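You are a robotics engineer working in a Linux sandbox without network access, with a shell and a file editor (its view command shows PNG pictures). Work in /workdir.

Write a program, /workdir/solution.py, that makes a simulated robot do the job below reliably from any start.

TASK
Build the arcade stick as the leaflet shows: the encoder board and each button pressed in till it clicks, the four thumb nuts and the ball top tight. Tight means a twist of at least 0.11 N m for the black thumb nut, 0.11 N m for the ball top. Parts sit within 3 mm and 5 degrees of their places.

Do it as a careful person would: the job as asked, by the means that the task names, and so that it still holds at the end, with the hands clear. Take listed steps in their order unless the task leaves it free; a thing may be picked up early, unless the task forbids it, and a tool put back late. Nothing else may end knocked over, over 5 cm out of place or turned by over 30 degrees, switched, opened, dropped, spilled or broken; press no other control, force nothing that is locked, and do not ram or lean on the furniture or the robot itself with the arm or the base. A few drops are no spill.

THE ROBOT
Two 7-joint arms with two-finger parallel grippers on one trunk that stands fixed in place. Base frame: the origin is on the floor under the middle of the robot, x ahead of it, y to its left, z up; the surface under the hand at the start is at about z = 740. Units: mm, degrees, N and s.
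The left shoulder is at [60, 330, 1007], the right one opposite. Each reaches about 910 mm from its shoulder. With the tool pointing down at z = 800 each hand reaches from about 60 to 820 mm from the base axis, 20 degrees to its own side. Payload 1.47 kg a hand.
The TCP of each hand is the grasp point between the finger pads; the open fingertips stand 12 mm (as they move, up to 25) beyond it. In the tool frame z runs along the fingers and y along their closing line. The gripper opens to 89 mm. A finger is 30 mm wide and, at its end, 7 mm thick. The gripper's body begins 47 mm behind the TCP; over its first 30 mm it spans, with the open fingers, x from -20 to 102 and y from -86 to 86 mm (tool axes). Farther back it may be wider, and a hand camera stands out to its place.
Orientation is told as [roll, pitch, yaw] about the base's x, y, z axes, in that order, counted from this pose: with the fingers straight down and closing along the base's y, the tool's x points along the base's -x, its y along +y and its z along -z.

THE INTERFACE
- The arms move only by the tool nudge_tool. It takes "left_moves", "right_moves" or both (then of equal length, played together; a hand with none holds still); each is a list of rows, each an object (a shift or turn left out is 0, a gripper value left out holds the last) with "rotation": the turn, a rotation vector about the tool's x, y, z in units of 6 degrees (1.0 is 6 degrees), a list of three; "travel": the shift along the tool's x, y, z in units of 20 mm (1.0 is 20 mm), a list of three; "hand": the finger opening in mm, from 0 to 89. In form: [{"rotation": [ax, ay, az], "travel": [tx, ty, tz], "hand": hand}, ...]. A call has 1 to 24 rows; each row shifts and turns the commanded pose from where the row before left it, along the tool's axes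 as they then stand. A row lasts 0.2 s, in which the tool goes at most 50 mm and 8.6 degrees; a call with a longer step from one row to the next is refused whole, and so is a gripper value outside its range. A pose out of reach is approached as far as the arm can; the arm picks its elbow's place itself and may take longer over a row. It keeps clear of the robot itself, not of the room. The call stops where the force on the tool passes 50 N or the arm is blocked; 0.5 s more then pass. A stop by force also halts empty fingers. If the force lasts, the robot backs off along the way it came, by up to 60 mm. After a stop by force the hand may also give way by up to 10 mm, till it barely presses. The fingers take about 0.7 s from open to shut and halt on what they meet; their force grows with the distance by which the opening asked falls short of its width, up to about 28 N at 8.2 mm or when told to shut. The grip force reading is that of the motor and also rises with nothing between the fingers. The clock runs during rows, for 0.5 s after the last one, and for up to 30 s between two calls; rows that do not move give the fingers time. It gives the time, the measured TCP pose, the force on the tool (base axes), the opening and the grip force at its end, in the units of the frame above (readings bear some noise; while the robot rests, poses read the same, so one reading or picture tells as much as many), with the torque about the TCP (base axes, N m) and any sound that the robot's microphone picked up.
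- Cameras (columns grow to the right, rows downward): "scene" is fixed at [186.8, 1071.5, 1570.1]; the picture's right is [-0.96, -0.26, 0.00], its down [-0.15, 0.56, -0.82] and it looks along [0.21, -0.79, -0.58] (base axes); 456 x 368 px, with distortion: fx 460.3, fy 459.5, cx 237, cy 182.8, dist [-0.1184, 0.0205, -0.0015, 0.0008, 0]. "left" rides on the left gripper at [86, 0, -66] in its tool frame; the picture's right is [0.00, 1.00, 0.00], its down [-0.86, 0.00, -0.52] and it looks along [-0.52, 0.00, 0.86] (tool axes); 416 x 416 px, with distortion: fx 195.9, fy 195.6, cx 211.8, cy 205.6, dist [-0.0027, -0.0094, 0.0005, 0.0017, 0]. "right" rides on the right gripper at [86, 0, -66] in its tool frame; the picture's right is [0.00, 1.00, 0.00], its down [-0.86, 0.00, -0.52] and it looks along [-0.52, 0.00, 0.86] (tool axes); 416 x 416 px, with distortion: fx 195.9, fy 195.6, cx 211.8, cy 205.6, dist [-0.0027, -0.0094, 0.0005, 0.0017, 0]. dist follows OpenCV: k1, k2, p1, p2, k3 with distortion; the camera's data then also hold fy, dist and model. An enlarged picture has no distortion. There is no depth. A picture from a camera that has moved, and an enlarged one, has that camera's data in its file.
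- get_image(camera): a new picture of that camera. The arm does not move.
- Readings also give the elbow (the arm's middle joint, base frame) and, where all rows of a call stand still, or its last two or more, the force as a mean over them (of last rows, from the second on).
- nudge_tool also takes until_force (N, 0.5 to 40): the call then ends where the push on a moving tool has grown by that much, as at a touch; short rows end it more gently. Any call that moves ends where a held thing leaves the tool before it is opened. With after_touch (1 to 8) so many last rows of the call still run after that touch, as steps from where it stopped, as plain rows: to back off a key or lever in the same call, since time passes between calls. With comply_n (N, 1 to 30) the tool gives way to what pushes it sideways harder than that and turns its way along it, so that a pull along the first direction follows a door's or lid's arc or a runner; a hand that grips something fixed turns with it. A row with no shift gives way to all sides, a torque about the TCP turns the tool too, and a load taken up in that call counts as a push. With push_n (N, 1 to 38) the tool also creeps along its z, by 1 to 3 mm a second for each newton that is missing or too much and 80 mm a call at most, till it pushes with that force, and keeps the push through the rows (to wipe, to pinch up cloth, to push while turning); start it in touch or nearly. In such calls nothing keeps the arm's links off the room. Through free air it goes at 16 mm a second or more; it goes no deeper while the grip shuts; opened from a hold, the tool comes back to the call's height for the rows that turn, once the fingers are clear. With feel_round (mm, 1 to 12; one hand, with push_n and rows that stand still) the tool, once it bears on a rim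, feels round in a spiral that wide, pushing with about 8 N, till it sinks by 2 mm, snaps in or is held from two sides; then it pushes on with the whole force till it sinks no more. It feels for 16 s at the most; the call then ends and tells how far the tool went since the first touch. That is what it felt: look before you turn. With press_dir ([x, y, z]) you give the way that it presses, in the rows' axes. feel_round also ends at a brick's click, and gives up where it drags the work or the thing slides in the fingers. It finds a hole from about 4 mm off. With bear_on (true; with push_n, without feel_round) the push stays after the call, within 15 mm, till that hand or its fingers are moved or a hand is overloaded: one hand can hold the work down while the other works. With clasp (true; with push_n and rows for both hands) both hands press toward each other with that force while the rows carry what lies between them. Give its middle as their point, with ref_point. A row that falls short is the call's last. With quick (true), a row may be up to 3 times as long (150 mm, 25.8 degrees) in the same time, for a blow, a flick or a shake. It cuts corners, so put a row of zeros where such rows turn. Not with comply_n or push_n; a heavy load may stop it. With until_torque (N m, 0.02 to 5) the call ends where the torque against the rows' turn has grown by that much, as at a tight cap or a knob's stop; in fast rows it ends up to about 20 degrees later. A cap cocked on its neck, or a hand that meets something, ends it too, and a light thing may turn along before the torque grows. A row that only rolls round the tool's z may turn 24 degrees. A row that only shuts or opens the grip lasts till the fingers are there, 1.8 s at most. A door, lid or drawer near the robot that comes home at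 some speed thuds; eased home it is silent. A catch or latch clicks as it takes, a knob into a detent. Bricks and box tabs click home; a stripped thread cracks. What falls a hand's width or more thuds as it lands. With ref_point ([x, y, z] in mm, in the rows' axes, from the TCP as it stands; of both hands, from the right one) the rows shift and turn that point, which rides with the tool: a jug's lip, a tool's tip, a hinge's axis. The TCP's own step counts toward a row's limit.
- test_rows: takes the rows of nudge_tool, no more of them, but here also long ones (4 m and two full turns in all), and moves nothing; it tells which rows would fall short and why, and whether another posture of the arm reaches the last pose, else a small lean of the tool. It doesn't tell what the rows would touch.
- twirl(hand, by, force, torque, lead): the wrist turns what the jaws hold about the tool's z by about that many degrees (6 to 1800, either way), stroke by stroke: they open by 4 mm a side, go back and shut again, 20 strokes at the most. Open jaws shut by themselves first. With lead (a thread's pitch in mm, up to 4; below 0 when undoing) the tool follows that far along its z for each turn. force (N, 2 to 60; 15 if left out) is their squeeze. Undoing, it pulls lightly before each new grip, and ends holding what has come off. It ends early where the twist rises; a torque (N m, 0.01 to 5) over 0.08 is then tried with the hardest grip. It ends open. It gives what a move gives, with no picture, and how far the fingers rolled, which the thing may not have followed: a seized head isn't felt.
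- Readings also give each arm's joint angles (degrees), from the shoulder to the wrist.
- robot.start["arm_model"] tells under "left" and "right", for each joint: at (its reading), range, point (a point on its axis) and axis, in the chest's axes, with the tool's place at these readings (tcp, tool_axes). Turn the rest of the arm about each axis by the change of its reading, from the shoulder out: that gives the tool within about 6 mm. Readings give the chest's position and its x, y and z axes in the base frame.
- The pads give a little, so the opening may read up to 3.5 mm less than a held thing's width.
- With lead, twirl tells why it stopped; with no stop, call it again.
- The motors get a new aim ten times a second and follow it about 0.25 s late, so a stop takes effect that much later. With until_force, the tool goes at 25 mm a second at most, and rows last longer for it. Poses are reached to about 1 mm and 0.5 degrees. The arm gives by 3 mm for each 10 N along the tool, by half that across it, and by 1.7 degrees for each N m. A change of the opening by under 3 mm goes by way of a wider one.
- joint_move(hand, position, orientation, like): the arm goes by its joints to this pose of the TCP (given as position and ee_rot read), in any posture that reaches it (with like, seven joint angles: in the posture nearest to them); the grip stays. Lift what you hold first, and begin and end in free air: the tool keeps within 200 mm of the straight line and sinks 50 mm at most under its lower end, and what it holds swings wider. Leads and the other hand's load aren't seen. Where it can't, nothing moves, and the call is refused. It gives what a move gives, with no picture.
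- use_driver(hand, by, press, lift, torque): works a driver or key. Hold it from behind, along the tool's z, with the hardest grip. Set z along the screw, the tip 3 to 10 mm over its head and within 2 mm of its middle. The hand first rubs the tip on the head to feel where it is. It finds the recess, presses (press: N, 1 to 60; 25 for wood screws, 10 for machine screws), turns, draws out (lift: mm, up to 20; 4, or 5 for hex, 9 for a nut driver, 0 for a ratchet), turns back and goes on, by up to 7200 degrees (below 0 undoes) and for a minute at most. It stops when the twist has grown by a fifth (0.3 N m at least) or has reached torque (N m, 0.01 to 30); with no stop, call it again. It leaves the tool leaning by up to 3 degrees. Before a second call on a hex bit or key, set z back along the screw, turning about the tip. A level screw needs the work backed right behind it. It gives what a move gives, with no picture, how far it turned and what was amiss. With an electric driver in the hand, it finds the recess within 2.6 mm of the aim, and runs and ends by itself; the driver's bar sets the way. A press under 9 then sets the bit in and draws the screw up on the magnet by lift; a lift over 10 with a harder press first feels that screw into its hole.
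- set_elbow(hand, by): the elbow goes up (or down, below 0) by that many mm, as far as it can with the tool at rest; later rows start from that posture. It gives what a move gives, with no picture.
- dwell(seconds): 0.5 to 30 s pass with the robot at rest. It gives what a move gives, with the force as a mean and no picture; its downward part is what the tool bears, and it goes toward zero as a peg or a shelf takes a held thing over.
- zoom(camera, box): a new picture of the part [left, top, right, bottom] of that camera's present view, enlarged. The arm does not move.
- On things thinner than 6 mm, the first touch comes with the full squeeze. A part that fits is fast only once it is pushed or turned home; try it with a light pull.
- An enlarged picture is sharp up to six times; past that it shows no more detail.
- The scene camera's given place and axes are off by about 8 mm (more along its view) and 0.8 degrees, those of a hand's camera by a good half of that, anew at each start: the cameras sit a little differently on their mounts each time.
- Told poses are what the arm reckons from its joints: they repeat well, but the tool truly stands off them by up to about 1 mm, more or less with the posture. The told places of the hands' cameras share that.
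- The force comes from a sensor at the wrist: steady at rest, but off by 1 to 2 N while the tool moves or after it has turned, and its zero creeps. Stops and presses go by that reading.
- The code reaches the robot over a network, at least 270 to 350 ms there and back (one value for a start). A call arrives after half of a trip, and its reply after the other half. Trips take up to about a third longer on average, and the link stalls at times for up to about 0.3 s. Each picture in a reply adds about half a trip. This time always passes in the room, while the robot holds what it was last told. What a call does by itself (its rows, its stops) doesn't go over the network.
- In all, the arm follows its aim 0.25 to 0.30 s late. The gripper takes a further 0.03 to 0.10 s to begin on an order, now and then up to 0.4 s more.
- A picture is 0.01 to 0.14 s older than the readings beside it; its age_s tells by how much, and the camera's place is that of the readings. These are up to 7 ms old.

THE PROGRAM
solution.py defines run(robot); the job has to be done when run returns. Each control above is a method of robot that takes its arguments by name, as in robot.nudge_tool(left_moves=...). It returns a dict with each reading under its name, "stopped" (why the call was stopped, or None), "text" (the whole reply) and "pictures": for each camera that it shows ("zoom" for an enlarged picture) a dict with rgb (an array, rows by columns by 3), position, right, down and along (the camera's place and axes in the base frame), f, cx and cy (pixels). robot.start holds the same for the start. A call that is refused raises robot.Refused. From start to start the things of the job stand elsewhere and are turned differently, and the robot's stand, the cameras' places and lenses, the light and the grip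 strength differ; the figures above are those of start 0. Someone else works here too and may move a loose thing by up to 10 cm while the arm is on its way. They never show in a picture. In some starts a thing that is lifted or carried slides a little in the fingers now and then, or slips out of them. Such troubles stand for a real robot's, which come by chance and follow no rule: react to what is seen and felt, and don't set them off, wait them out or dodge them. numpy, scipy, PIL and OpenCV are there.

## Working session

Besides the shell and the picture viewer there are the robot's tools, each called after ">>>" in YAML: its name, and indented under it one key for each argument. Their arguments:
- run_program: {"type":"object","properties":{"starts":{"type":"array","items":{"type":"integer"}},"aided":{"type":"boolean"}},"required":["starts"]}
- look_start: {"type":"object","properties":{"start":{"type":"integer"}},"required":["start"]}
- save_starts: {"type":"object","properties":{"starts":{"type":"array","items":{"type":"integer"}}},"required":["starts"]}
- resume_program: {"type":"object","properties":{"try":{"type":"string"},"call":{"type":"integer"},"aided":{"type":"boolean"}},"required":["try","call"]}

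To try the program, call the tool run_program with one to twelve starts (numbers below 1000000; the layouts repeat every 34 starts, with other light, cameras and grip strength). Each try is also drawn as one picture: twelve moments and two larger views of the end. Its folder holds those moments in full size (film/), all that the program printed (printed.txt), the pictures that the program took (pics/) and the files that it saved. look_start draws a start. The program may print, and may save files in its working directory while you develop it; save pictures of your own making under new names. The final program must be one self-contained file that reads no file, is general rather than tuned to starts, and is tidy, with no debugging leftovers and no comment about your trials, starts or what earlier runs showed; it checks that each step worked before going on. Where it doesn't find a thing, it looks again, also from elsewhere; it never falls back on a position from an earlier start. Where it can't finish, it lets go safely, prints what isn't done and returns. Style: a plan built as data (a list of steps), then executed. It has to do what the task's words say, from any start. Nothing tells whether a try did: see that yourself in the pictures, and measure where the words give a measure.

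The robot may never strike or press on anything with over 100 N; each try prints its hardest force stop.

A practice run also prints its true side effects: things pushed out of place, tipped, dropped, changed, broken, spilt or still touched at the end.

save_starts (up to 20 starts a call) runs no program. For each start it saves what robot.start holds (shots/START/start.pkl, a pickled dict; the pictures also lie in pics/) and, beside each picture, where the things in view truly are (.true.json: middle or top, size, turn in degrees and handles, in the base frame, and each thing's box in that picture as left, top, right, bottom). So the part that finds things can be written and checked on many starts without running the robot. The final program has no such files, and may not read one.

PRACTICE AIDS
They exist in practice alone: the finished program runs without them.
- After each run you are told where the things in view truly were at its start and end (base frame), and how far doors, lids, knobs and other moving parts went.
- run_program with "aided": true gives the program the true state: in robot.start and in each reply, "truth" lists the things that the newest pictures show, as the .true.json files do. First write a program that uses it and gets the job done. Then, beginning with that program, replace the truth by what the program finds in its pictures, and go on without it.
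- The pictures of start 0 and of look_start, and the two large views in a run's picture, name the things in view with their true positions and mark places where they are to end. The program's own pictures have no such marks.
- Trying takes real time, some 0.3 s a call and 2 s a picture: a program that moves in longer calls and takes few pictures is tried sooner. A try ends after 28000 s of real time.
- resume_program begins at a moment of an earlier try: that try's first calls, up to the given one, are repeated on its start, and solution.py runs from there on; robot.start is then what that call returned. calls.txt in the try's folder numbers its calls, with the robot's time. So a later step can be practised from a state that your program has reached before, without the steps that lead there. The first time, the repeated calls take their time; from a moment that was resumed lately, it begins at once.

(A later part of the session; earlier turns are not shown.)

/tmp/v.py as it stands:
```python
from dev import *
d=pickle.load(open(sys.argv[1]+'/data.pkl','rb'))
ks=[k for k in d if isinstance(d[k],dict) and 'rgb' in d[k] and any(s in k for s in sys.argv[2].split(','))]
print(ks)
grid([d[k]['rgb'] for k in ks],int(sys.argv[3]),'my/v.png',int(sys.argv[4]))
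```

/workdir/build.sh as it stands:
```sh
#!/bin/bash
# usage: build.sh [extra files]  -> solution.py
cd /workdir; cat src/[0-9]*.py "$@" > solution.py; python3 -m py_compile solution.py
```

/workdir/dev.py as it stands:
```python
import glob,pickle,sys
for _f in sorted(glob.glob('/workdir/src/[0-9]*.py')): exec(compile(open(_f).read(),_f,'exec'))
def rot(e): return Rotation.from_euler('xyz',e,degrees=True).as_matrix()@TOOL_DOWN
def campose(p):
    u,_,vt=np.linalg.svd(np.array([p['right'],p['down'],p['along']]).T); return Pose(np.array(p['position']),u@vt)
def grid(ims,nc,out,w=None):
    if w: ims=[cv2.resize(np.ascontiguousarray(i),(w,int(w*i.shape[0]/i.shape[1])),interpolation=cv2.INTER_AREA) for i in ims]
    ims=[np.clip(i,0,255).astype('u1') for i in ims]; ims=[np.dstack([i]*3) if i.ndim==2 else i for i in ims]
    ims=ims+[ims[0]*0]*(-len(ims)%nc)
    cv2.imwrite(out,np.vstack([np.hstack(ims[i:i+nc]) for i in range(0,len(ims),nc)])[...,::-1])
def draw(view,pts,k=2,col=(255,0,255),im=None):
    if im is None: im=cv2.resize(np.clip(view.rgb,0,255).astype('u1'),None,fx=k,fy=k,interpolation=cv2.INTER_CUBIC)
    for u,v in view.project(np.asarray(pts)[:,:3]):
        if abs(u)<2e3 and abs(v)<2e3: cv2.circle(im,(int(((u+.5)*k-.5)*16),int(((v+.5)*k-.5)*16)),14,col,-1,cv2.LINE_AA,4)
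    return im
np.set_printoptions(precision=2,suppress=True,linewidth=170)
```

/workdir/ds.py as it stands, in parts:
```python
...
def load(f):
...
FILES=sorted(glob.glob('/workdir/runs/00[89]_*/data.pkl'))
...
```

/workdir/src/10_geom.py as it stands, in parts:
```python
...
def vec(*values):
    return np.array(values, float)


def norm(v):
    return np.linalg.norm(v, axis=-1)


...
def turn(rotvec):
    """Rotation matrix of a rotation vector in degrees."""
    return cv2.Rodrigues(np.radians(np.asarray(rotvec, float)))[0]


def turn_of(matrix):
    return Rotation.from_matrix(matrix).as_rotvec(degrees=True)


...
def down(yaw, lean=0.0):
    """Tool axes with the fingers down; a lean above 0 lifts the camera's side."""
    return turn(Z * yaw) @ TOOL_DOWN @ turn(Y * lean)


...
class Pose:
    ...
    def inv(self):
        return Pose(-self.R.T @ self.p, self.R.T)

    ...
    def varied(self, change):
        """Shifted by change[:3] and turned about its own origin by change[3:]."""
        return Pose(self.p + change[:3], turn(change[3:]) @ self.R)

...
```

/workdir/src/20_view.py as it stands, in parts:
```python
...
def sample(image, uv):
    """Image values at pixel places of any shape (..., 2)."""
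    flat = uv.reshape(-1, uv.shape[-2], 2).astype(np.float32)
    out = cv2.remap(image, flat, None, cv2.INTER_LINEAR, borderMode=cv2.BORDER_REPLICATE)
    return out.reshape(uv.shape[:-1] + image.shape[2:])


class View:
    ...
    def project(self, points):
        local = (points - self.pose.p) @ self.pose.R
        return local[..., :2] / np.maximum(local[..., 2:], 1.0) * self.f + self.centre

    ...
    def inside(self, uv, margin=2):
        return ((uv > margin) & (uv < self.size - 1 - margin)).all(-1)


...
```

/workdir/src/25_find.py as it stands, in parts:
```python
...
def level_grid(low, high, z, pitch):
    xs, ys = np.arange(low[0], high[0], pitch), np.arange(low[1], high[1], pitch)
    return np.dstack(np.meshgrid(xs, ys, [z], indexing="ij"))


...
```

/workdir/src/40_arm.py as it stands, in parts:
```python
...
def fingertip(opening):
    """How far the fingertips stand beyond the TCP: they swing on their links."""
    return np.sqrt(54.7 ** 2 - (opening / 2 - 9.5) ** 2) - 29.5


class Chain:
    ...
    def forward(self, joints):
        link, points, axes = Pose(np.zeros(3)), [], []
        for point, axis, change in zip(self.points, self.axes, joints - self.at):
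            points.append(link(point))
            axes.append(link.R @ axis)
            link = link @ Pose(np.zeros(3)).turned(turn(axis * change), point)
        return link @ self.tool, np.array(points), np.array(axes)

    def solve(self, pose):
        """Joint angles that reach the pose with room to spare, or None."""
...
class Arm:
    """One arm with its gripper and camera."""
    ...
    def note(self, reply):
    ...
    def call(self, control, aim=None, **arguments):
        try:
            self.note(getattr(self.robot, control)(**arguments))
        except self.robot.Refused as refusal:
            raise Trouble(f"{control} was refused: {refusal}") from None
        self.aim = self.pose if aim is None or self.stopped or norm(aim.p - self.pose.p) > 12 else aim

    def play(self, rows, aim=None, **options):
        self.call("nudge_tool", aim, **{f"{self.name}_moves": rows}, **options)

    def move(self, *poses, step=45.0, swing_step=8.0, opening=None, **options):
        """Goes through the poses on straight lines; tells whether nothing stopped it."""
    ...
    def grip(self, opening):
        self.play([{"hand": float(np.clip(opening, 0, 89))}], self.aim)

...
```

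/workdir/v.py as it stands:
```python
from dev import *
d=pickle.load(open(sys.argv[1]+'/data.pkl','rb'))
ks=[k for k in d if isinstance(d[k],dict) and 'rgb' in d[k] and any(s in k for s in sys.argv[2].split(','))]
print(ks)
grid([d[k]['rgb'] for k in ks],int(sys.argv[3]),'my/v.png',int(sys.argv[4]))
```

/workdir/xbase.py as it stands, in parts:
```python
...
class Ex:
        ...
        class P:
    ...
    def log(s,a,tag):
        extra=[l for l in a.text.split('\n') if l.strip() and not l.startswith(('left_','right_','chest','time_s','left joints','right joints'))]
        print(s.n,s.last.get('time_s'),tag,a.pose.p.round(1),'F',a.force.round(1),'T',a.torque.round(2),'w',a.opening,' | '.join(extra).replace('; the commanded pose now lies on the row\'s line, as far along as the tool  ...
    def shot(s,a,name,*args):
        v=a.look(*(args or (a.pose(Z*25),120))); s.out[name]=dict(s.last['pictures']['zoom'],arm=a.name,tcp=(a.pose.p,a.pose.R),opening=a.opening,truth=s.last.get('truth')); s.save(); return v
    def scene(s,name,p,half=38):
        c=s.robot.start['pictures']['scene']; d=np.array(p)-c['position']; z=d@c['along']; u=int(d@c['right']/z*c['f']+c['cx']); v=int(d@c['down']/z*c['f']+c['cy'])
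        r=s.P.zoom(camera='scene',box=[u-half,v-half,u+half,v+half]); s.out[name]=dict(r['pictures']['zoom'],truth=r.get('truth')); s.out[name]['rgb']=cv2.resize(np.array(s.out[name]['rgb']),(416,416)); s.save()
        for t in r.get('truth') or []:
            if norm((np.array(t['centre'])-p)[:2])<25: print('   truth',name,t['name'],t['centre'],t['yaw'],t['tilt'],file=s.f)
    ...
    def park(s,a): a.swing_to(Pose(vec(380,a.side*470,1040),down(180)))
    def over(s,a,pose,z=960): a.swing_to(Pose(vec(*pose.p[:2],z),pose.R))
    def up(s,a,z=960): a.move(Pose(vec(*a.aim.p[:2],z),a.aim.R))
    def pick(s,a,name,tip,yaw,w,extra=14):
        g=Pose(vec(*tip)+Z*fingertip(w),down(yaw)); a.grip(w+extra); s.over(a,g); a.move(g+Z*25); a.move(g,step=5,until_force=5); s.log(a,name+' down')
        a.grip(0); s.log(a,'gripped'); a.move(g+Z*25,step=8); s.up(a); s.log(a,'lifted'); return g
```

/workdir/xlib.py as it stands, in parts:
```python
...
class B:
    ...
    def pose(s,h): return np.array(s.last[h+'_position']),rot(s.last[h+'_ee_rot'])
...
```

View /workdir/my/v.png

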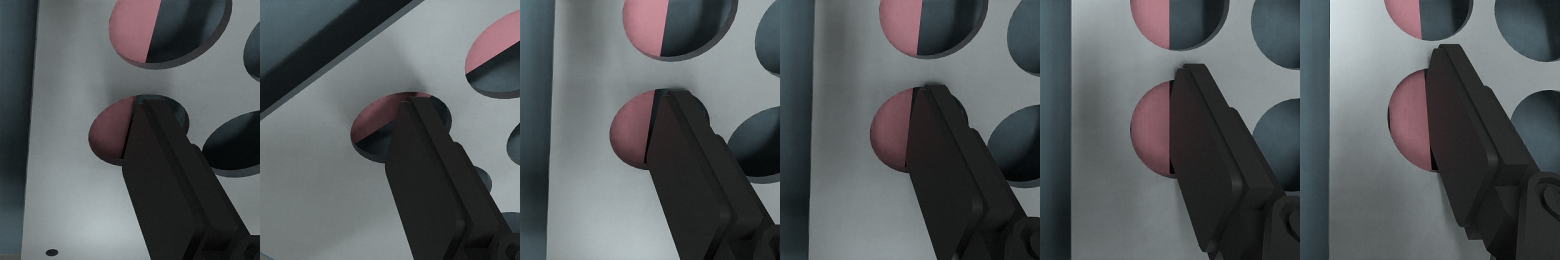

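```bash
cd /workdir
cat > /tmp/k.py <<'E'
from dev import *
s=pickle.load(open('shots/7/start.pkl','rb'))
class Rb: start=s
L,R=Arm(Rb,'left'),Arm(Rb,'right')
def hook(side,roll,s=7,u=-4.5):
    w=(3.7+s*np.cos(np.radians(roll)))/np.sin(np.radians(roll))
    Rm=turn(X*-side*roll)@down(180 if side>0 else 0)
    return Pose(vec(u,side*85,-3)-Rm@vec(0,-w/2,fingertip(w)-s),Rm),w
for px in (408,458):
  for py in (295,345,395,445):
    a=Pose(vec(px,py,776)); b=Pose(vec(px+25,py-290,809),turn(Z*-90))
    o=[]
    for arm in (R,L):
        o.append([r for r in (10,14,18,22,26,30,35) if all(arm.chain.solve(p@hook(arm.side,r)[0]) is not None for p in (a,a+Z*95,b+Z*60,b))])
    pts=[]
    for arm,r in ((R,22),(L,14)):
        j=arm.chain.solve(b@hook(arm.side,r)[0]); P=arm.chain.forward(j)[1]; pts.append(np.vstack([np.linspace(p,q,10) for p,q in zip(P,P[1:])]))
    print(px,py,o,norm(pts[0][:,None]-pts[1]).min().round())
print(R.chain.points,R.chain.tool.p)
d=pickle.load(open('runs/013_start7/data.pkl','rb'))
for k in d: print(k,[t['name'][:9] for t in d[k]['truth']])
E
python3 /tmp/k.py
```

```text
408 295 [[10, 14, 18, 22, 26, 30], [10, 14, 18, 22, 26, 30, 35]] 216.0
408 345 [[10, 14, 18, 22, 26, 30], [10, 14, 18, 22, 26, 30, 35]] 212.0
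408 395 [[14, 18, 22, 26, 30, 35], [10, 14, 18, 22, 26, 30, 35]] 205.0
408 445 [[22, 26, 30, 35], [10, 14, 18, 22, 26, 30, 35]] 198.0
458 295 [[10, 14, 18, 22, 26, 30], [10, 14, 18, 22, 26]] 205.0
458 345 [[10, 14, 18, 22, 26, 30], [10, 14, 18, 22, 26, 30]] 202.0
458 395 [[18, 22, 26, 30, 35], [10, 14, 18, 22, 26, 30, 35]] 197.0
458 445 [[26, 30, 35], [10, 14, 18, 22, 26, 30, 35]] 191.0
[[  60.23 -330.08 1007.1 ]
 [  60.23 -330.08 1007.1 ]
 [ -17.74 -161.21 1233.5 ]
 [  27.07 -173.29 1258.  ]
 [ 341.12 -308.46 1338.1 ]
 [ 341.12 -308.46 1338.1 ]
 [ 407.74 -345.14 1241.1 ]] [ 407.74 -345.14 1091.3 ]
p0_0 ['lever uni', 'button pa', 'shaft sle', 'dust wash', 'encoder b', 'black thu', 'black thu', 'black thu', 'black thu', 'large but', 'large but', 'large but', 'large but', 'large but', 'large but', 'large but']
p45_0 ['lever uni', 'button pa', 'shaft sle', 'dust wash', 'encoder b', 'black thu', 'black thu', 'black thu', 'black thu', 'large but', 'large but', 'large but', 'large but', 'large but', 'large but', 'large but']
p0_8 ['lever uni', 'button pa', 'shaft sle', 'dust wash', 'encoder b', 'black thu', 'black thu', 'black thu', 'black thu', 'large but', 'large but', 'large but', 'large but', 'large but', 'large but', 'large but']
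p0_15 ['lever uni', 'button pa', 'shaft sle', 'dust wash', 'encoder b', 'black thu', 'black thu', 'black thu', 'black thu', 'large but', 'large but', 'large but', 'large but', 'large but', 'large but', 'large but']
p0_30 ['lever uni', 'button pa', 'shaft sle', 'dust wash', 'encoder b', 'black thu', 'black thu', 'black thu', 'black thu', 'large but', 'large but', 'large but', 'large but', 'large but', 'large but', 'large but']
p0_45 ['lever uni', 'button pa', 'shaft sle', 'dust wash', 'encoder b', 'black thu', 'black thu', 'black thu', 'black thu', 'large but', 'large but', 'large but', 'large but', 'large but', 'large but', 'large but']
s ['lever uni', 'button pa', 'shaft sle', 'dust wash', 'encoder b', 'black thu', 'black thu', 'black thu', 'black thu', 'large but', 'large but', 'large but', 'large but', 'large but', 'large but', 'large but']
```

```bash
cd /workdir && cat > x2.py <<'E'

def hook(side,roll,s=7,u=-4.5):
    w=(3.7+s*np.cos(np.radians(roll)))/np.sin(np.radians(roll))
    Rm=turn(X*-side*roll)@down(180 if side>0 else 0)
    return Pose(vec(u,side*85,-3)-Rm@vec(0,-w/2,fingertip(w)-s),Rm),w
def run(robot):
    E=Ex(robot); L,R=E.L,E.R; c=vec(433,55,806); pan=Pose(vec(408,345,776)); arms=(L,R)
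    H={a:hook(a.side,22) for a in arms}
    def both(ps,tag,**o):
        kw={}
        for a in arms:
            path=[a.aim]+[p@(H[a][0]+Y*a.side*gap) for p,gap in ps]; ch=[x.inv@y for x,y in zip(path,path[1:])]
            kw[a.name+'_moves']=[{"travel":(k.p/20).tolist(),"rotation":(turn_of(k.R)/6).tolist()} for k in ch]; a.aim=path[-1]
        r=E.P.nudge_tool(**kw,**o)
        for a in arms:
            a.note(r); E.log(a,tag+' err %s %s'%(((a.pose.p-a.aim.p)@ps[-1][0].R).round(1),turn_of(a.pose.R@a.aim.R.T).round(1)))
            if a.stopped: a.aim=a.pose
    def line(p,q,n,gap): return [(p.varied(np.r_[q.p-p.p,turn_of(q.R@p.R.T)]*k/n),gap) for k in range(1,n+1)]
    def shots(n,p):
        for a in arms: E.shot(a,n+a.name,p([a.side*50,0,0]),220)
        E.scene(n+'_s',p.p,70)
    for a in arms:
        g=pan@(H[a][0]+Y*a.side*5); a.grip(H[a][1]); E.over(a,g); a.move(g+Z*15); a.move(g,step=2,until_force=3); E.log(a,'down')
    both([(pan,g) for g in (4,3,2,1,0)],'in'); both([(pan,-1)],'in'); both([(pan,-2)],'in'); both([(pan,-3)],'in')
    G=-3; shots('held',pan)
    both(line(pan,pan+Z*10,5,G),'lift'); both(line(pan+Z*10,pan+Z*95,10,G),'lift'); shots('lift',pan+Z*95)
    goal=Pose(c+Z*3,turn(Z*-90)); way=line(pan+Z*95,goal+Z*62,36,G)
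    for k in range(0,36,12): both(way[k:k+12],'carry')
    shots('over',goal+Z*62)
    both(line(goal+Z*62,goal+Z*17,9,G),'near'); shots('near',goal+Z*17)
    both(line(goal+Z*17,goal+Z*8,9,G),'studs'); both(line(goal+Z*8,goal,8,G),'down')
    both([(goal,g) for g in (-2,0,2,4,7)],'out'); both(line(goal,goal+Z*80,4,7),'up'); shots('in',goal); E.park(R)
E
./build.sh xbase.py x2.py
```

```text
(no output)
```

>>> resume_program:
  try: "010_start7"
  call: 38
  aided: true

```text
start 7: the program ran to its end; ended at 133 s after 38 calls; force stops 0; side effects: none; picture: runs/014_start7/film.png
truly, at the start (base frame, mm): lever unit middle [520.0, -175.0, 797.0], turned -62.0 degrees; button panel middle [408.0, 345.0, 774.0], turned 0.0 degrees; shaft sleeve middle [320.0, 176.0, 767.0], turned -134.0 degrees; dust washer middle [286.0, -55.0, 764.0], turned -90.0 degrees; encoder board middle [536.0, -275.0, 765.0], turned -90.0 degrees; black thumb nut middle [320.0, 234.0, 758.0], turned 172.0 degrees; black thumb nut middle [224.0, -78.0, 747.0], turned 140.0 degrees; black thumb nut middle [243.0, 245.0, 758.0], turned -67.0 degrees; black thumb nut middle [252.0, 128.0, 758.0], turned 109.0 degrees; large button middle [397.0, -375.0, 753.0], turned -31.0 degrees; large button middle [547.0, -394.0, 753.0], turned 78.0 degrees; large button middle [399.0, -177.0, 764.0], turned 15.0 degrees; large button middle [461.0, -250.0, 764.0], turned -19.0 degrees; large button middle [620.0, -328.0, 753.0], turned 85.0 degrees; large button middle [621.0, -227.0, 753.0], turned 81.0 degrees; large button middle [247.0, -331.0, 764.0], turned 156.0 degrees
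truly, at the end (base frame, mm): lever unit middle [429.0, 134.0, 802.0], turned -90.0 degrees; button panel middle [432.0, 55.0, 807.0], turned -90.0 degrees; shaft sleeve middle [320.0, 176.0, 767.0], turned -134.0 degrees; dust washer middle [286.0, -55.0, 764.0], turned -90.0 degrees; encoder board middle [433.0, 13.0, 767.0], turned -90.0 degrees; black thumb nut middle [320.0, 234.0, 758.0], turned 172.0 degrees; black thumb nut middle [224.0, -78.0, 747.0], turned 140.0 degrees; black thumb nut middle [243.0, 245.0, 758.0], turned -67.0 degrees; black thumb nut middle [252.0, 128.0, 758.0], turned 109.0 degrees; large button middle [397.0, -375.0, 753.0], turned -31.0 degrees; large button middle [547.0, -394.0, 753.0], turned 78.0 degrees; large button middle [399.0, -177.0, 764.0], turned 15.0 degrees; large button middle [461.0, -250.0, 764.0], turned -19.0 degrees; large button middle [247.0, -331.0, 764.0], turned 156.0 degrees; large button middle [404.0, -305.0, 764.0], turned -57.0 degrees; small button middle [308.0, -370.0, 753.0], turned 139.0 degrees
```

```bash
cd /workdir && R=$(ls -d runs/*|tail -1); cut -c1-190 $R/log.txt | grep -v "lever\|board"; python3 v.py $R held,near,in 3 330
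```

```text
4 79.5 down [403.7 429.1 796.4] F [ 0.4 -0.2  0.2] T [ 0.    0.06 -0.01] w 27.5 stopped in row 8 (left hand): UF
8 89.9 down [403.8 261.1 795.7] F [ 0.2 -0.1  0.2] T [0.   0.03 0.02] w 27.2 
9 91.8 in err [-0.2  0.8  1.1] [ 0.3 -0.1  0.2] [403.3 424.9 795.9] F [-0.7  1.2  2.4] T [ 0.11 -0.04  0.05] w 27.5 
9 91.8 in err [-0.3 -0.1 -0.1] [ 0.  -0.   0.2] [403.2 265.8 794.7] F [0.  0.  0.3] T [-0.01  0.    0.  ] w 27.2 
10 92.9 in err [-0.2  1.2  1. ] [ 0.3 -0.1  0.1] [403.3 424.3 795.8] F [-0.3  2.4  2.7] T [ 0.17 -0.03  0.01] w 28.2 
10 92.9 in err [ 0.4 -0.3 -0.1] [ 0.  -0.   0.2] [403.9 266.6 794.7] F [-0.2 -1.6  0.3] T [-0.04 -0.03 -0.02] w 27.5 
11 93.9 in err [-0.2  2.1  1. ] [ 0.3 -0.1  0.1] [403.3 424.2 795.8] F [-0.2  3.1  2.4] T [ 0.15 -0.04  0.01] w 28.2 
11 93.9 in err [ 0.4 -1.2 -0.1] [ 0.  -0.   0.2] [403.9 266.7 794.7] F [ 0.4 -2.1  0.2] T [-0.04 -0.01 -0.02] w 27.5 
12 95.1 in err [-0.1  3.   0.9] [ 0.4 -0.1  0.2] [403.4 424.1 795.7] F [-0.8  4.9  2.2] T [0.16 0.01 0.  ] w 28.5 
12 95.1 in err [ 0.4 -1.7 -0.4] [-0.2  0.1  0.2] [403.9 267.2 794.4] F [ 0.1 -4.8  0.3] T [-0.06 -0.02 -0.01] w 28.5 
   truth held_s button panel [408.0, 346.0, 774.0] 0.0 0
16 98.7 lift err [-0.8  2.  -0.5] [0.2 0.  0.2] [402.7 423.1 804.3] F [-0.3  5.1 -1.4] T [ 0.   -0.02  0.  ] w 28.5 
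16 98.7 lift err [ 0.2 -2.4 -1.2] [-0.3  0.1  0.2] [403.7 266.5 803.6] F [ 0.2 -4.8 -1. ] T [-0.06  0.04  0.  ] w 28.5 
17 101.6 lift err [-0.6  2.1 -0.8] [0.1 0.1 0.3] [402.9 423.2 889. ] F [-0.4  5.2 -1.6] T [ 0.04 -0.02  0.01] w 28.5 
17 101.6 lift err [ 0.2 -2.5 -1.1] [-0.3  0.1  0.2] [403.7 266.4 888.7] F [ 0.4 -5.1 -1.1] T [-0.08  0.02  0.01] w 28.5 
   truth lift_s button panel [408.0, 345.0, 868.0] 0.0 0
21 106.4 carry err [-1.7  1.9 -0.3] [0.3 0.3 0.1] [450.  319.  889.5] F [ 2.1  4.7 -1.2] T [ 0.09 -0.07  0.  ] w 28.5 
21 106.4 carry err [-0.8 -2.7 -1.2] [-0.   0.1  0.1] [372.3 182.7 888.6] F [-2.3 -4.5 -1.1] T [-0.12  0.04 -0.01] w 28.5 
22 109.7 carry err [-2.2  1.7 -0.4] [0.2 0.1 0.2] [488.7 196.4 889.4] F [ 4.6  2.8 -1.3] T [ 0.14 -0.1  -0.04] w 28.8 
22 109.7 carry err [-1.1 -3.  -1.5] [-0.6  0.2  0.2] [353.3 116.9 888.3] F [-4.  -3.8 -1.2] T [-0.01  0.19  0.01] w 28.5 
23 113.0 carry err [-2.2  0.9 -1.2] [ 0.2 -0.4  0.2] [510.   61.7 888.6] F [ 5.8 -0.5 -1.1] T [ 0.09 -0.14  0.01] w 28.8 
23 113.0 carry err [-1.1 -4.3 -0.8] [-0.   0.1  0.3] [352.6  60.6 889. ] F [-5.3 -0.8 -1. ] T [0.08 0.22 0.01] w 28.5 
   truth over_s button panel [431.0, 57.0, 867.0] -90.0 0
27 117.3 near err [-1.6  0.8 -0.3] [ 0.  -0.4  0.1] [509.9  61.1 844.5] F [ 5.1 -0.5 -1.2] T [ 0.02 -0.1   0.01] w 28.5 
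27 117.3 near err [-0.9 -4.4 -0.1] [0.1 0.1 0.2] [352.5  60.4 844.7] F [-4.4 -0.3 -1.3] T [0.08 0.19 0.03] w 28.5 
   truth near_s button panel [431.0, 56.0, 823.0] -90.0 0
31 121.5 studs err [-1.4  1.4  0.9] [ 0.  -0.4  0.1] [510.5  60.9 836.7] F [ 5.5 -1.3 -0.7] T [ 0.03 -0.15  0.  ] w 28.8 
31 121.5 studs err [-1.2 -3.1  0.7] [0.1 0.  0.1] [353.8  60.7 836.5] F [-1.9 -0.8 -0.3] T [0.13 0.17 0.01] w 28.2 
32 124.6 down err [-1.5  3.8  4.2] [-0.2 -0.4  0.2] [512.9  61.  832. ] F [7.2 0.3 5.5] T [ 0.13 -0.26  0.05] w 35.5 
32 124.6 down err [-1.7 -4.6  5.5] [-0.   0.2  0.1] [352.3  61.2 833.3] F [-6.9 -3.8  8.7] T [-0.03  0.3  -0.01] w 28.8 
33 126.5 out err [-0.7 -0.   0.1] [-0.1  0.3 -0.3] [519.1  60.2 827.9] F [ 5.   2.8 12.4] T [-0.2  -0.77  0.2 ] w 27.5 
33 126.5 out err [ 0.4 -0.9  0.7] [ 0.1 -0.2 -0.1] [346.   59.1 828.5] F [ 0.7 -0.3  0.4] T [0.03 0.12 0.02] w 27.5 
34 128.2 up err [-1.3 -0.4 -0.4] [ 0.   0.3 -0.3] [518.7  60.8 907.4] F [-0.2 -0.4 -0.9] T [ 0.05  0.02 -0.01] w 27.2 
34 128.2 up err [ 0.4 -1.4  0.7] [ 0.1 -0.2 -0. ] [345.5  59.1 908.5] F [ 0.9 -0.3  0. ] T [0.04 0.11 0.01] w 27.2 
   truth in_s button panel [432.0, 55.0, 807.0] -90.0 0
['heldleft', 'heldright', 'held_s', 'nearleft', 'nearright', 'near_s', 'inleft', 'inright', 'in_s']
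```

View /workdir/my/v.png

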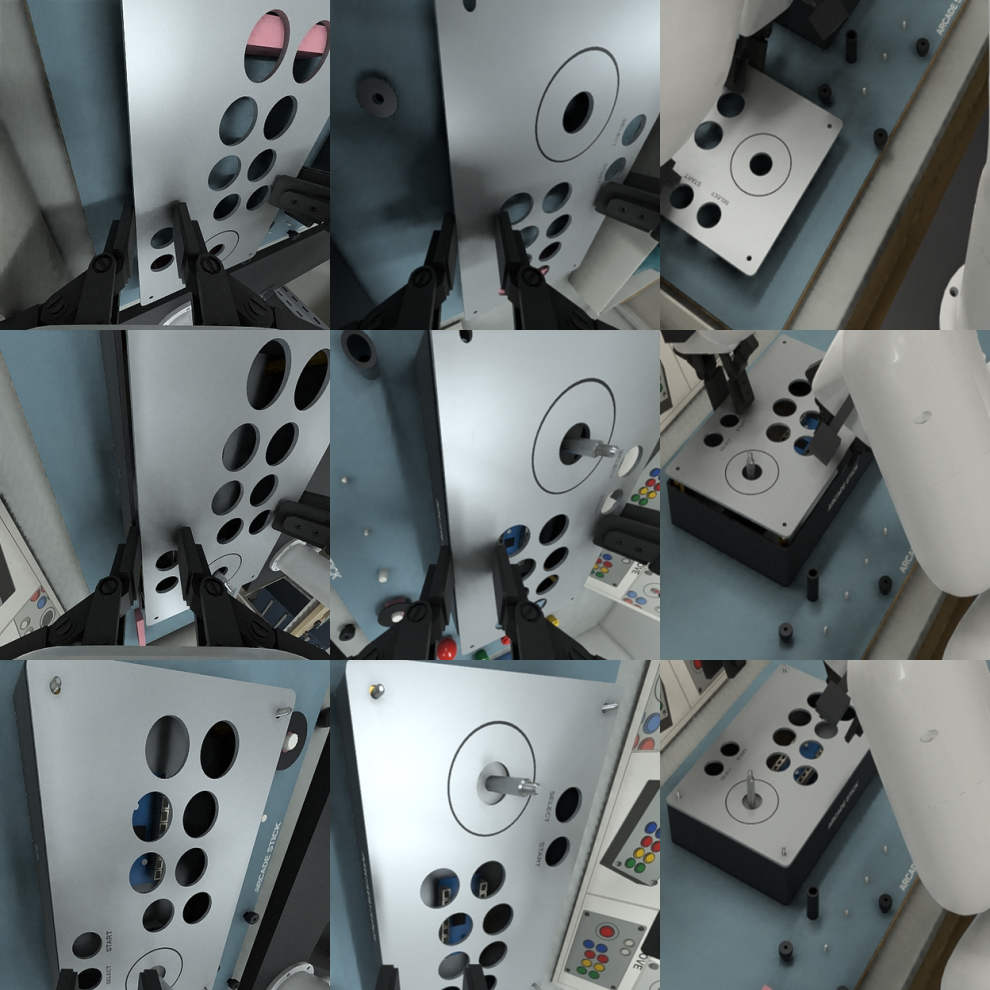

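```bash
cd /workdir && cp x2.py x_clasp.py; tail -2 runs/014_start7/calls.txt
cat > x2.py <<'E'

def run(robot):
    E=Ex(robot); L,R=E.L,E.R; c=vec(433,55,809); arms=(L,R)
    def near(a,g,hs=(25,10,3)):
        for h in hs: a.aim=a.pose; a.move(g+Z*h)
        E.log(a,'near err %s'%(a.pose.p-g.p).round(1))
    a=L; E.up(a)
    for k,(p,s,yaw) in enumerate([((320,234),(-73,118),90),((252,128),(73,118),180)]):
        E.pick(a,'nut',(*p,755),yaw,16)
        g=Pose(c+[*s,4+fingertip(16)],down(180)); E.over(a,g); near(a,g+Z*9); E.shot(a,f'nut{k}_hover',a.pose(Z*25),60)
        a.move(g,step=1,until_force=2); E.log(a,'touch %.1f'%(a.pose.p-g.p)[2])
        if k: a.play([{}]*3,push_n=5,feel_round=2); E.log(a,'feel %s'%(a.pose.p-g.p).round(1))
        E.shot(a,f'nut{k}_on',a.pose(Z*25),60)
        for i in range(5):
            a.call('twirl',hand=a.name,by=[360,1800][i>0],force=15,torque=0.16,lead=0.7); E.log(a,'twirl %s'%(a.pose.p-g.p).round(1)); t=a.text
            E.shot(a,f'nut{k}_tw{i}',a.pose(Z*25),60); E.scene('s',g.p)
            if i and ('tight' in t or 'twist' in t or a.stopped): break
        E.up(a)
    E.park(a); a=R
    for k,(p,z,w,(u,v)) in enumerate([((399,-177),768,33,(23,-25)),((461,-250),768,33,(23,14)),((295.2,-241.5),768,27,(-28,62))]):
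        E.pick(a,'button',(*p,z),180,w,10)
        g=Pose(c+[v,-u,z-751+fingertip(w)],down(180)); E.over(a,g); near(a,g); E.shot(a,f'b{k}_hover',a.pose(Z*25),90)
        a.move(g+Z*-12,step=2,until_force=2); E.log(a,'in %.1f'%(a.pose.p-g.p)[2]); a.grip(w+5); E.log(a,'open'); a.move(g+Z*15); E.shot(a,f'b{k}_drop',c+[v,-u,0],70); E.scene('s',g.p)
        a.grip(0); a.move(g+Z*-20,step=1,until_force=1.5); E.log(a,'touch %.1f'%(a.pose(Z*fingertip(0))-c)[2])
        for f in (4,8,14,22,32):
            a.play([{}]*3,push_n=f); E.log(a,f'push {f} %.1f'%(a.pose(Z*fingertip(0))-c)[2])
            if 'heard' in a.text: break
        a.move(g+Z*15,opening=50); E.log(a,'off'); E.shot(a,f'b{k}_in',c+[v,-u,0],70); E.scene('s',g.p); E.up(a)
    E.park(a); a=L
    E.pick(a,'sleeve',(320,176,772),180,14)
    g=Pose(vec(429,133.5,848+21+fingertip(14)),down(180)); E.over(a,g); near(a,g); E.shot(a,'sleeve_hover',a.pose(Z*35),90)
    a.move(g+Z*-45,step=2,until_force=2); E.log(a,'in %.1f'%(a.pose.p-g.p)[2]); a.grip(28); E.up(a); E.scene('s',g.p); E.park(a); a=R
    E.pick(a,'washer',(286,-55,761),180,42,10); E.shot(a,'washer_held',a.pose(Z*25),90)
    g=Pose(vec(429,133.5,848-2+fingertip(42)),down(180)); E.over(a,g); near(a,g)
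    a.move(g+Z*-40,step=2,until_force=2); E.log(a,'in %.1f'%(a.pose.p-g.p)[2]); a.grip(54); E.shot(a,'washer_in',a.pose(Z*15),90); E.up(a); E.scene('s',g.p)
    E.pick(a,'ball',(334.5,-185,759),180,35,10)
    g=Pose(vec(429,133.5,848+8+fingertip(35)),down(180)); E.over(a,g); near(a,g); E.shot(a,'ball_hover',a.pose(Z*25),90)
    a.move(g+Z*-12,step=1,until_force=2); E.log(a,'touch %.1f'%(a.pose.p-g.p)[2])
    for i in range(5):
        a.call('twirl',hand=a.name,by=[360,1800][i>0],force=15,torque=0.16,lead=1.0); E.log(a,'twirl %s'%(a.pose.p-g.p).round(1)); t=a.text
        E.shot(a,f'ball_tw{i}',a.pose(Z*25),90)
        if i and ('tight' in t or 'twist' in t or a.stopped): break
    E.up(a); E.park(a); E.scene('s',g.p,50)
E
./build.sh xbase.py x2.py
```

```text
75 129.6 s zoom
76 133.1 s joint_move
```

>>> resume_program:
  try: "014_start7"
  call: 76
  aided: true

```text
start 7: the program ran to its end; ended at 890 s after 182 calls; force stops 0; side effects: none; picture: runs/015_start7/film.png
truly, at the start (base frame, mm): lever unit middle [520.0, -175.0, 797.0], turned -62.0 degrees; button panel middle [408.0, 345.0, 774.0], turned 0.0 degrees; shaft sleeve middle [320.0, 176.0, 767.0], turned -134.0 degrees; dust washer middle [286.0, -55.0, 764.0], turned -90.0 degrees; encoder board middle [536.0, -275.0, 765.0], turned -90.0 degrees; black thumb nut middle [320.0, 234.0, 758.0], turned 172.0 degrees; black thumb nut middle [224.0, -78.0, 747.0], turned 140.0 degrees; black thumb nut middle [243.0, 245.0, 758.0], turned -67.0 degrees; black thumb nut middle [252.0, 128.0, 758.0], turned 109.0 degrees; large button middle [397.0, -375.0, 753.0], turned -31.0 degrees; large button middle [547.0, -394.0, 753.0], turned 78.0 degrees; large button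 middle [399.0, -177.0, 764.0], turned 15.0 degrees; large button middle [461.0, -250.0, 764.0], turned -19.0 degrees; large button middle [620.0, -328.0, 753.0], turned 85.0 degrees; large button middle [621.0, -227.0, 753.0], turned 81.0 degrees; large button middle [247.0, -331.0, 764.0], turned 156.0 degrees
truly, at the end (base frame, mm): lever unit middle [429.0, 134.0, 802.0], turned -89.0 degrees; button panel middle [432.0, 56.0, 807.0], turned -90.0 degrees; shaft sleeve middle [429.0, 133.0, 821.0], turned -129.0 degrees; dust washer middle [429.0, 133.0, 810.0], turned -92.0 degrees; encoder board middle [433.0, 14.0, 767.0], turned -90.0 degrees; black thumb nut middle [360.0, 174.0, 816.0], turned 31.0 degrees; black thumb nut middle [224.0, -78.0, 747.0], turned 140.0 degrees; black thumb nut middle [243.0, 245.0, 758.0], turned -67.0 degrees; black thumb nut middle [506.0, 174.0, 816.0], turned 75.0 degrees; large button middle [397.0, -375.0, 753.0], turned -31.0 degrees; large button middle [547.0, -394.0, 753.0], turned 78.0 degrees; large button middle [407.0, 33.0, 804.0], turned 11.0 degrees; large button middle [446.0, 33.0, 804.0], turned -19.0 degrees; large button middle [621.0, -227.0, 753.0], turned 81.0 degrees; large button middle [247.0, -331.0, 764.0], turned 156.0 degrees; large button middle [404.0, -305.0, 764.0], turned -57.0 degrees
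```

```bash
cd /workdir; R=$(ls -d runs/*|tail -1); grep -v "lever\|encoder\| down \|lifted\|panel" $R/log.txt | sed 's/\[[0-9. -]*\] F/F/; s/T \[[^]]*\]//' | cut -c1-330; python3 v.py $R nut0,b0,b2,sleeve,washer,ball_h,ball_tw0 6 250
```

```text
6 143.5 gripped F [-0.1  0.3  0.2]  w 15.7 
12 153.4 near err [ 0.9 -0.1  4.2] F [-0.4  0.7 -0.5]  w 15.7 
14 156.5 touch 7.0 F [-0.4  0.4 -0.1]  w 15.7 stopped in row 8 (left hand): UF
16 176.2 twirl [-0.3  0.1  6.5] F [ 0.6 -1.7  0.8]  w 25.0 fingers rolled: 360.0 | strokes: 3
   truth s black thumb nut [360.0, 173.0, 820.0] -104.0 0
19 245.2 twirl [-0.2  0.5  3.8] F [ 0.7 -1.9  0.7]  w 25.0 fingers rolled: 1090.0 | strokes: 7
   truth s black thumb nut [360.0, 173.0, 818.0] -114.0 0
22 320.6 twirl [0.7 0.6 1.2] F [ 0.   0.2 -0.2]  w 25.0 fingers rolled: 926.0 | strokes: 8 | stopped: the twist at the wrist rose to the torque asked for
   truth s black thumb nut [360.0, 174.0, 816.0] 31.0 0
30 331.2 gripped F [-0.2 -0.1 -0.2]  w 15.7 
36 341.6 near err [-0.2 -0.2  2.8] F [ 0.2  0.1 -0.4]  w 15.7 
38 344.9 touch 4.0 F [-0.5  0.5  0.2]  w 15.7 stopped in row 9 (left hand): UF
39 362.4 feel [0.3 0.3 3.5] F [-2.9 -0.8  6.1]  w 15.7 the left tool went since the first touch: [0.0, 0.0, -0.5]
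41 381.9 twirl [-0.1  0.3  3.4] F [ 0.9 -1.7  0.8]  w 25.0 fingers rolled: 360.0 | strokes: 3
   truth s black thumb nut [506.0, 173.0, 819.0] 105.0 0
44 451.6 twirl [0.2 0.2 0.9] F [ 0.7 -1.9  0.6]  w 25.0 fingers rolled: 1080.0 | strokes: 7
   truth s black thumb nut [506.0, 173.0, 817.0] 105.0 0
47 515.6 twirl [ 0.6  0.2 -0.6] F [-0.2 -0.6  0.1]  w 25.0 fingers rolled: 746.0 | strokes: 7 | stopped: the twist at the wrist rose to the torque asked for
   truth s black thumb nut [506.0, 174.0, 816.0] 75.0 0
56 530.5 gripped F [-0.3  0.2 -0.1]  w 32.6 
62 541.3 near err [-0.2  0.2  2.2] F [0.  0.1 0. ]  w 32.6 
64 544.0 in -5.0 F [-0.3  0.1  0. ]  w 32.6 stopped in row 6 (right hand): UF
65 545.3 open F [ 0.  -0.1  0. ]  w 37.8 
   truth s large button [407.0, 33.0, 805.0] 11.0 0
70 555.2 touch 8.9 F [ 0.  -0.4  0.8]  w 0.0 stopped in row 24 (right hand): UF
71 556.7 push 4 7.8 F [-0.9 -1.6  3.9]  w 0.0 heard: snap
72 558.3 off F [ 0.3 -0.1  0.1]  w 50.6 
   truth s large button [407.0, 33.0, 804.0] 11.0 0
80 568.7 gripped F [0.5 0.  0. ]  w 33.3 
86 579.3 near err [-0.2  0.4  3.4] F [-0.1 -0.2  0. ]  w 33.3 
88 582.1 in -5.1 F [ 0.1  0.2 -0.3]  w 33.3 stopped in row 7 (right hand): UF
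89 583.4 open F [ 0.2  0.2 -0.2]  w 37.8 
   truth s large button [446.0, 33.0, 805.0] -19.0 0
94 593.0 touch 8.8 F [-0.3  0.   1.2]  w 0.0 stopped in row 24 (right hand): UF
95 594.5 push 4 8.6 F [-0.8 -0.4  3.8]  w 0.0 
96 596.0 push 8 7.6 F [-2.7 -2.5  8.1]  w 0.0 heard: snap
97 597.6 off F [0.  0.1 0.1]  w 49.9 
   truth s large button [446.0, 33.0, 804.0] -19.0 0
105 608.8 gripped F [ 0.1 -0.2  0. ]  w 27.2 
111 619.8 near err [ 0.  -0.4  2.4] F [-0.2 -0.3 -0.1]  w 27.2 
113 622.9 in -9.8 F [-0.6  1.1 -0.4]  w 27.2 stopped in row 8 (right hand): UF
114 624.2 open F [0.1 0.  0.1]  w 31.7 
120 634.8 touch 9.1 F [ 0.  -0.1  0.6]  w 0.0 stopped in row 3 (right hand): UF
121 636.3 push 4 7.5 F [ 0.3 -0.4  3.3]  w 0.0 heard: snap
122 638.0 off F [ 0.2 -0.2 -0.2]  w 49.9 
131 652.5 gripped F [ 0.1 -0.1 -0.2]  w 13.4 
137 662.3 near err [-0.1 -0.1  3.6] F [ 0.1 -0.1 -0.1]  w 13.4 
139 668.8 in -42.8 F [0.2 0.4 0. ]  w 13.4 stopped in row 24 (left hand): UF
   truth s shaft sleeve [429.0, 134.0, 821.0] -135.0 0
148 684.8 gripped F [ 0.2 -0.2  0.3]  w 41.9 
155 694.6 near err [ 0.3 -0.9  3.6] F [-0.1 -0.1  0.2]  w 41.9 
156 697.2 in -10.0 F [-0.1  0.   0.8]  w 41.9 stopped in row 9 (right hand): UF
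   truth s shaft sleeve [429.0, 134.0, 821.0] -135.0 0
   truth s dust washer [428.0, 135.0, 810.0] -93.0 0
165 709.8 gripped F [ 0.  -0.1  0.1]  w 34.9 
171 719.2 near err [-0.4 -0.3  2.6] F [-0.1 -0.1 -0.3]  w 34.9 
173 722.2 touch -2.7 F [-0.1  0.3 -0.1]  w 34.9 stopped in row 7 (right hand): UF
174 751.1 twirl [-0.6 -0.3 -3. ] F [-0.1 -0.2  0.2]  w 50.9 fingers rolled: 360.0 | strokes: 4
176 815.5 twirl [ 1.1  0.1 -5.9] F [-0.3  0.1  0.2]  w 50.9 fingers rolled: 1010.0 | strokes: 7
178 884.5 twirl [-0.5 -0.3 -6.9] F [-0.1 -0.3  0.2]  w 50.6 fingers rolled: 772.0 | strokes: 7 | stopped: the twist at the wrist rose to the torque asked for
   truth s shaft sleeve [429.0, 133.0, 821.0] -129.0 0
   truth s dust washer [429.0, 133.0, 810.0] -92.0 0
['nut0_hover', 'nut0_on', 'nut0_tw0', 'nut0_tw1', 'nut0_tw2', 'b0_hover', 'b0_drop', 'b0_in', 'b2_hover', 'b2_drop', 'b2_in', 'sleeve_hover', 'washer_held', 'washer_in', 'ball_hover', 'ball_tw0']
```

View /workdir/my/v.png

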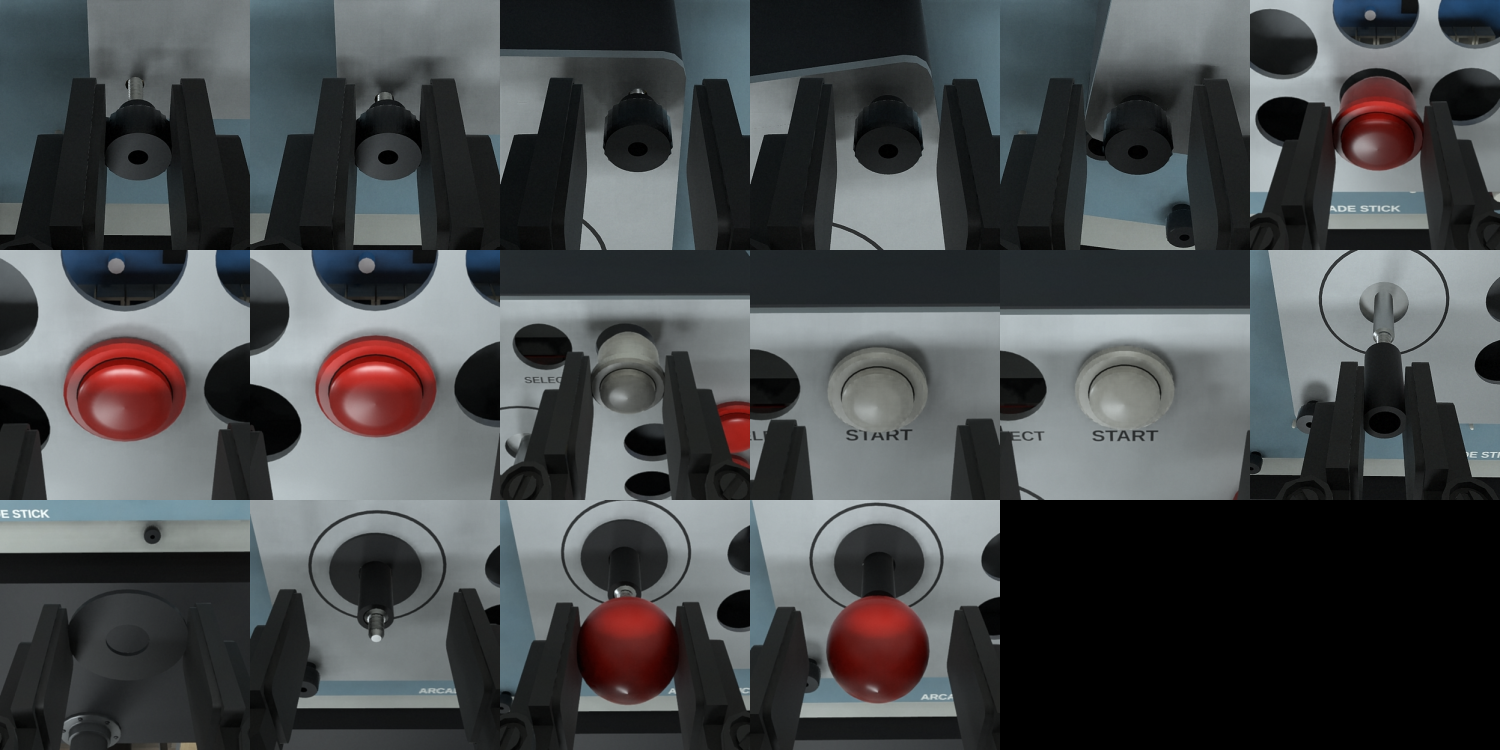

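```bash
cd /workdir && cp x2.py x_rest.py
cat > /tmp/v3.py <<'E'
from ds import *
ims=[]
for f in FILES:
    d,V=load(f); c=d['left_case']
    g=c(level_grid((-250,-560),(300,470),-50,1.5)[::-1,::-1])
    best=np.full(g.shape[:2],9.); im=np.zeros(g.shape)
    for k,v in V.items():
        if 'sur' in k:
            uv=v.project(g); s=norm((g-v.pose.p)[...,:2])/400+10*~v.inside(uv); m=s<best; im[m]=sample(v.rgb,uv)[m]; best[m]=s[m]
    ims.append(im)
grid(ims,2,'my/v.png')
E
python3 /tmp/v3.py
```

```text
(no output)
```

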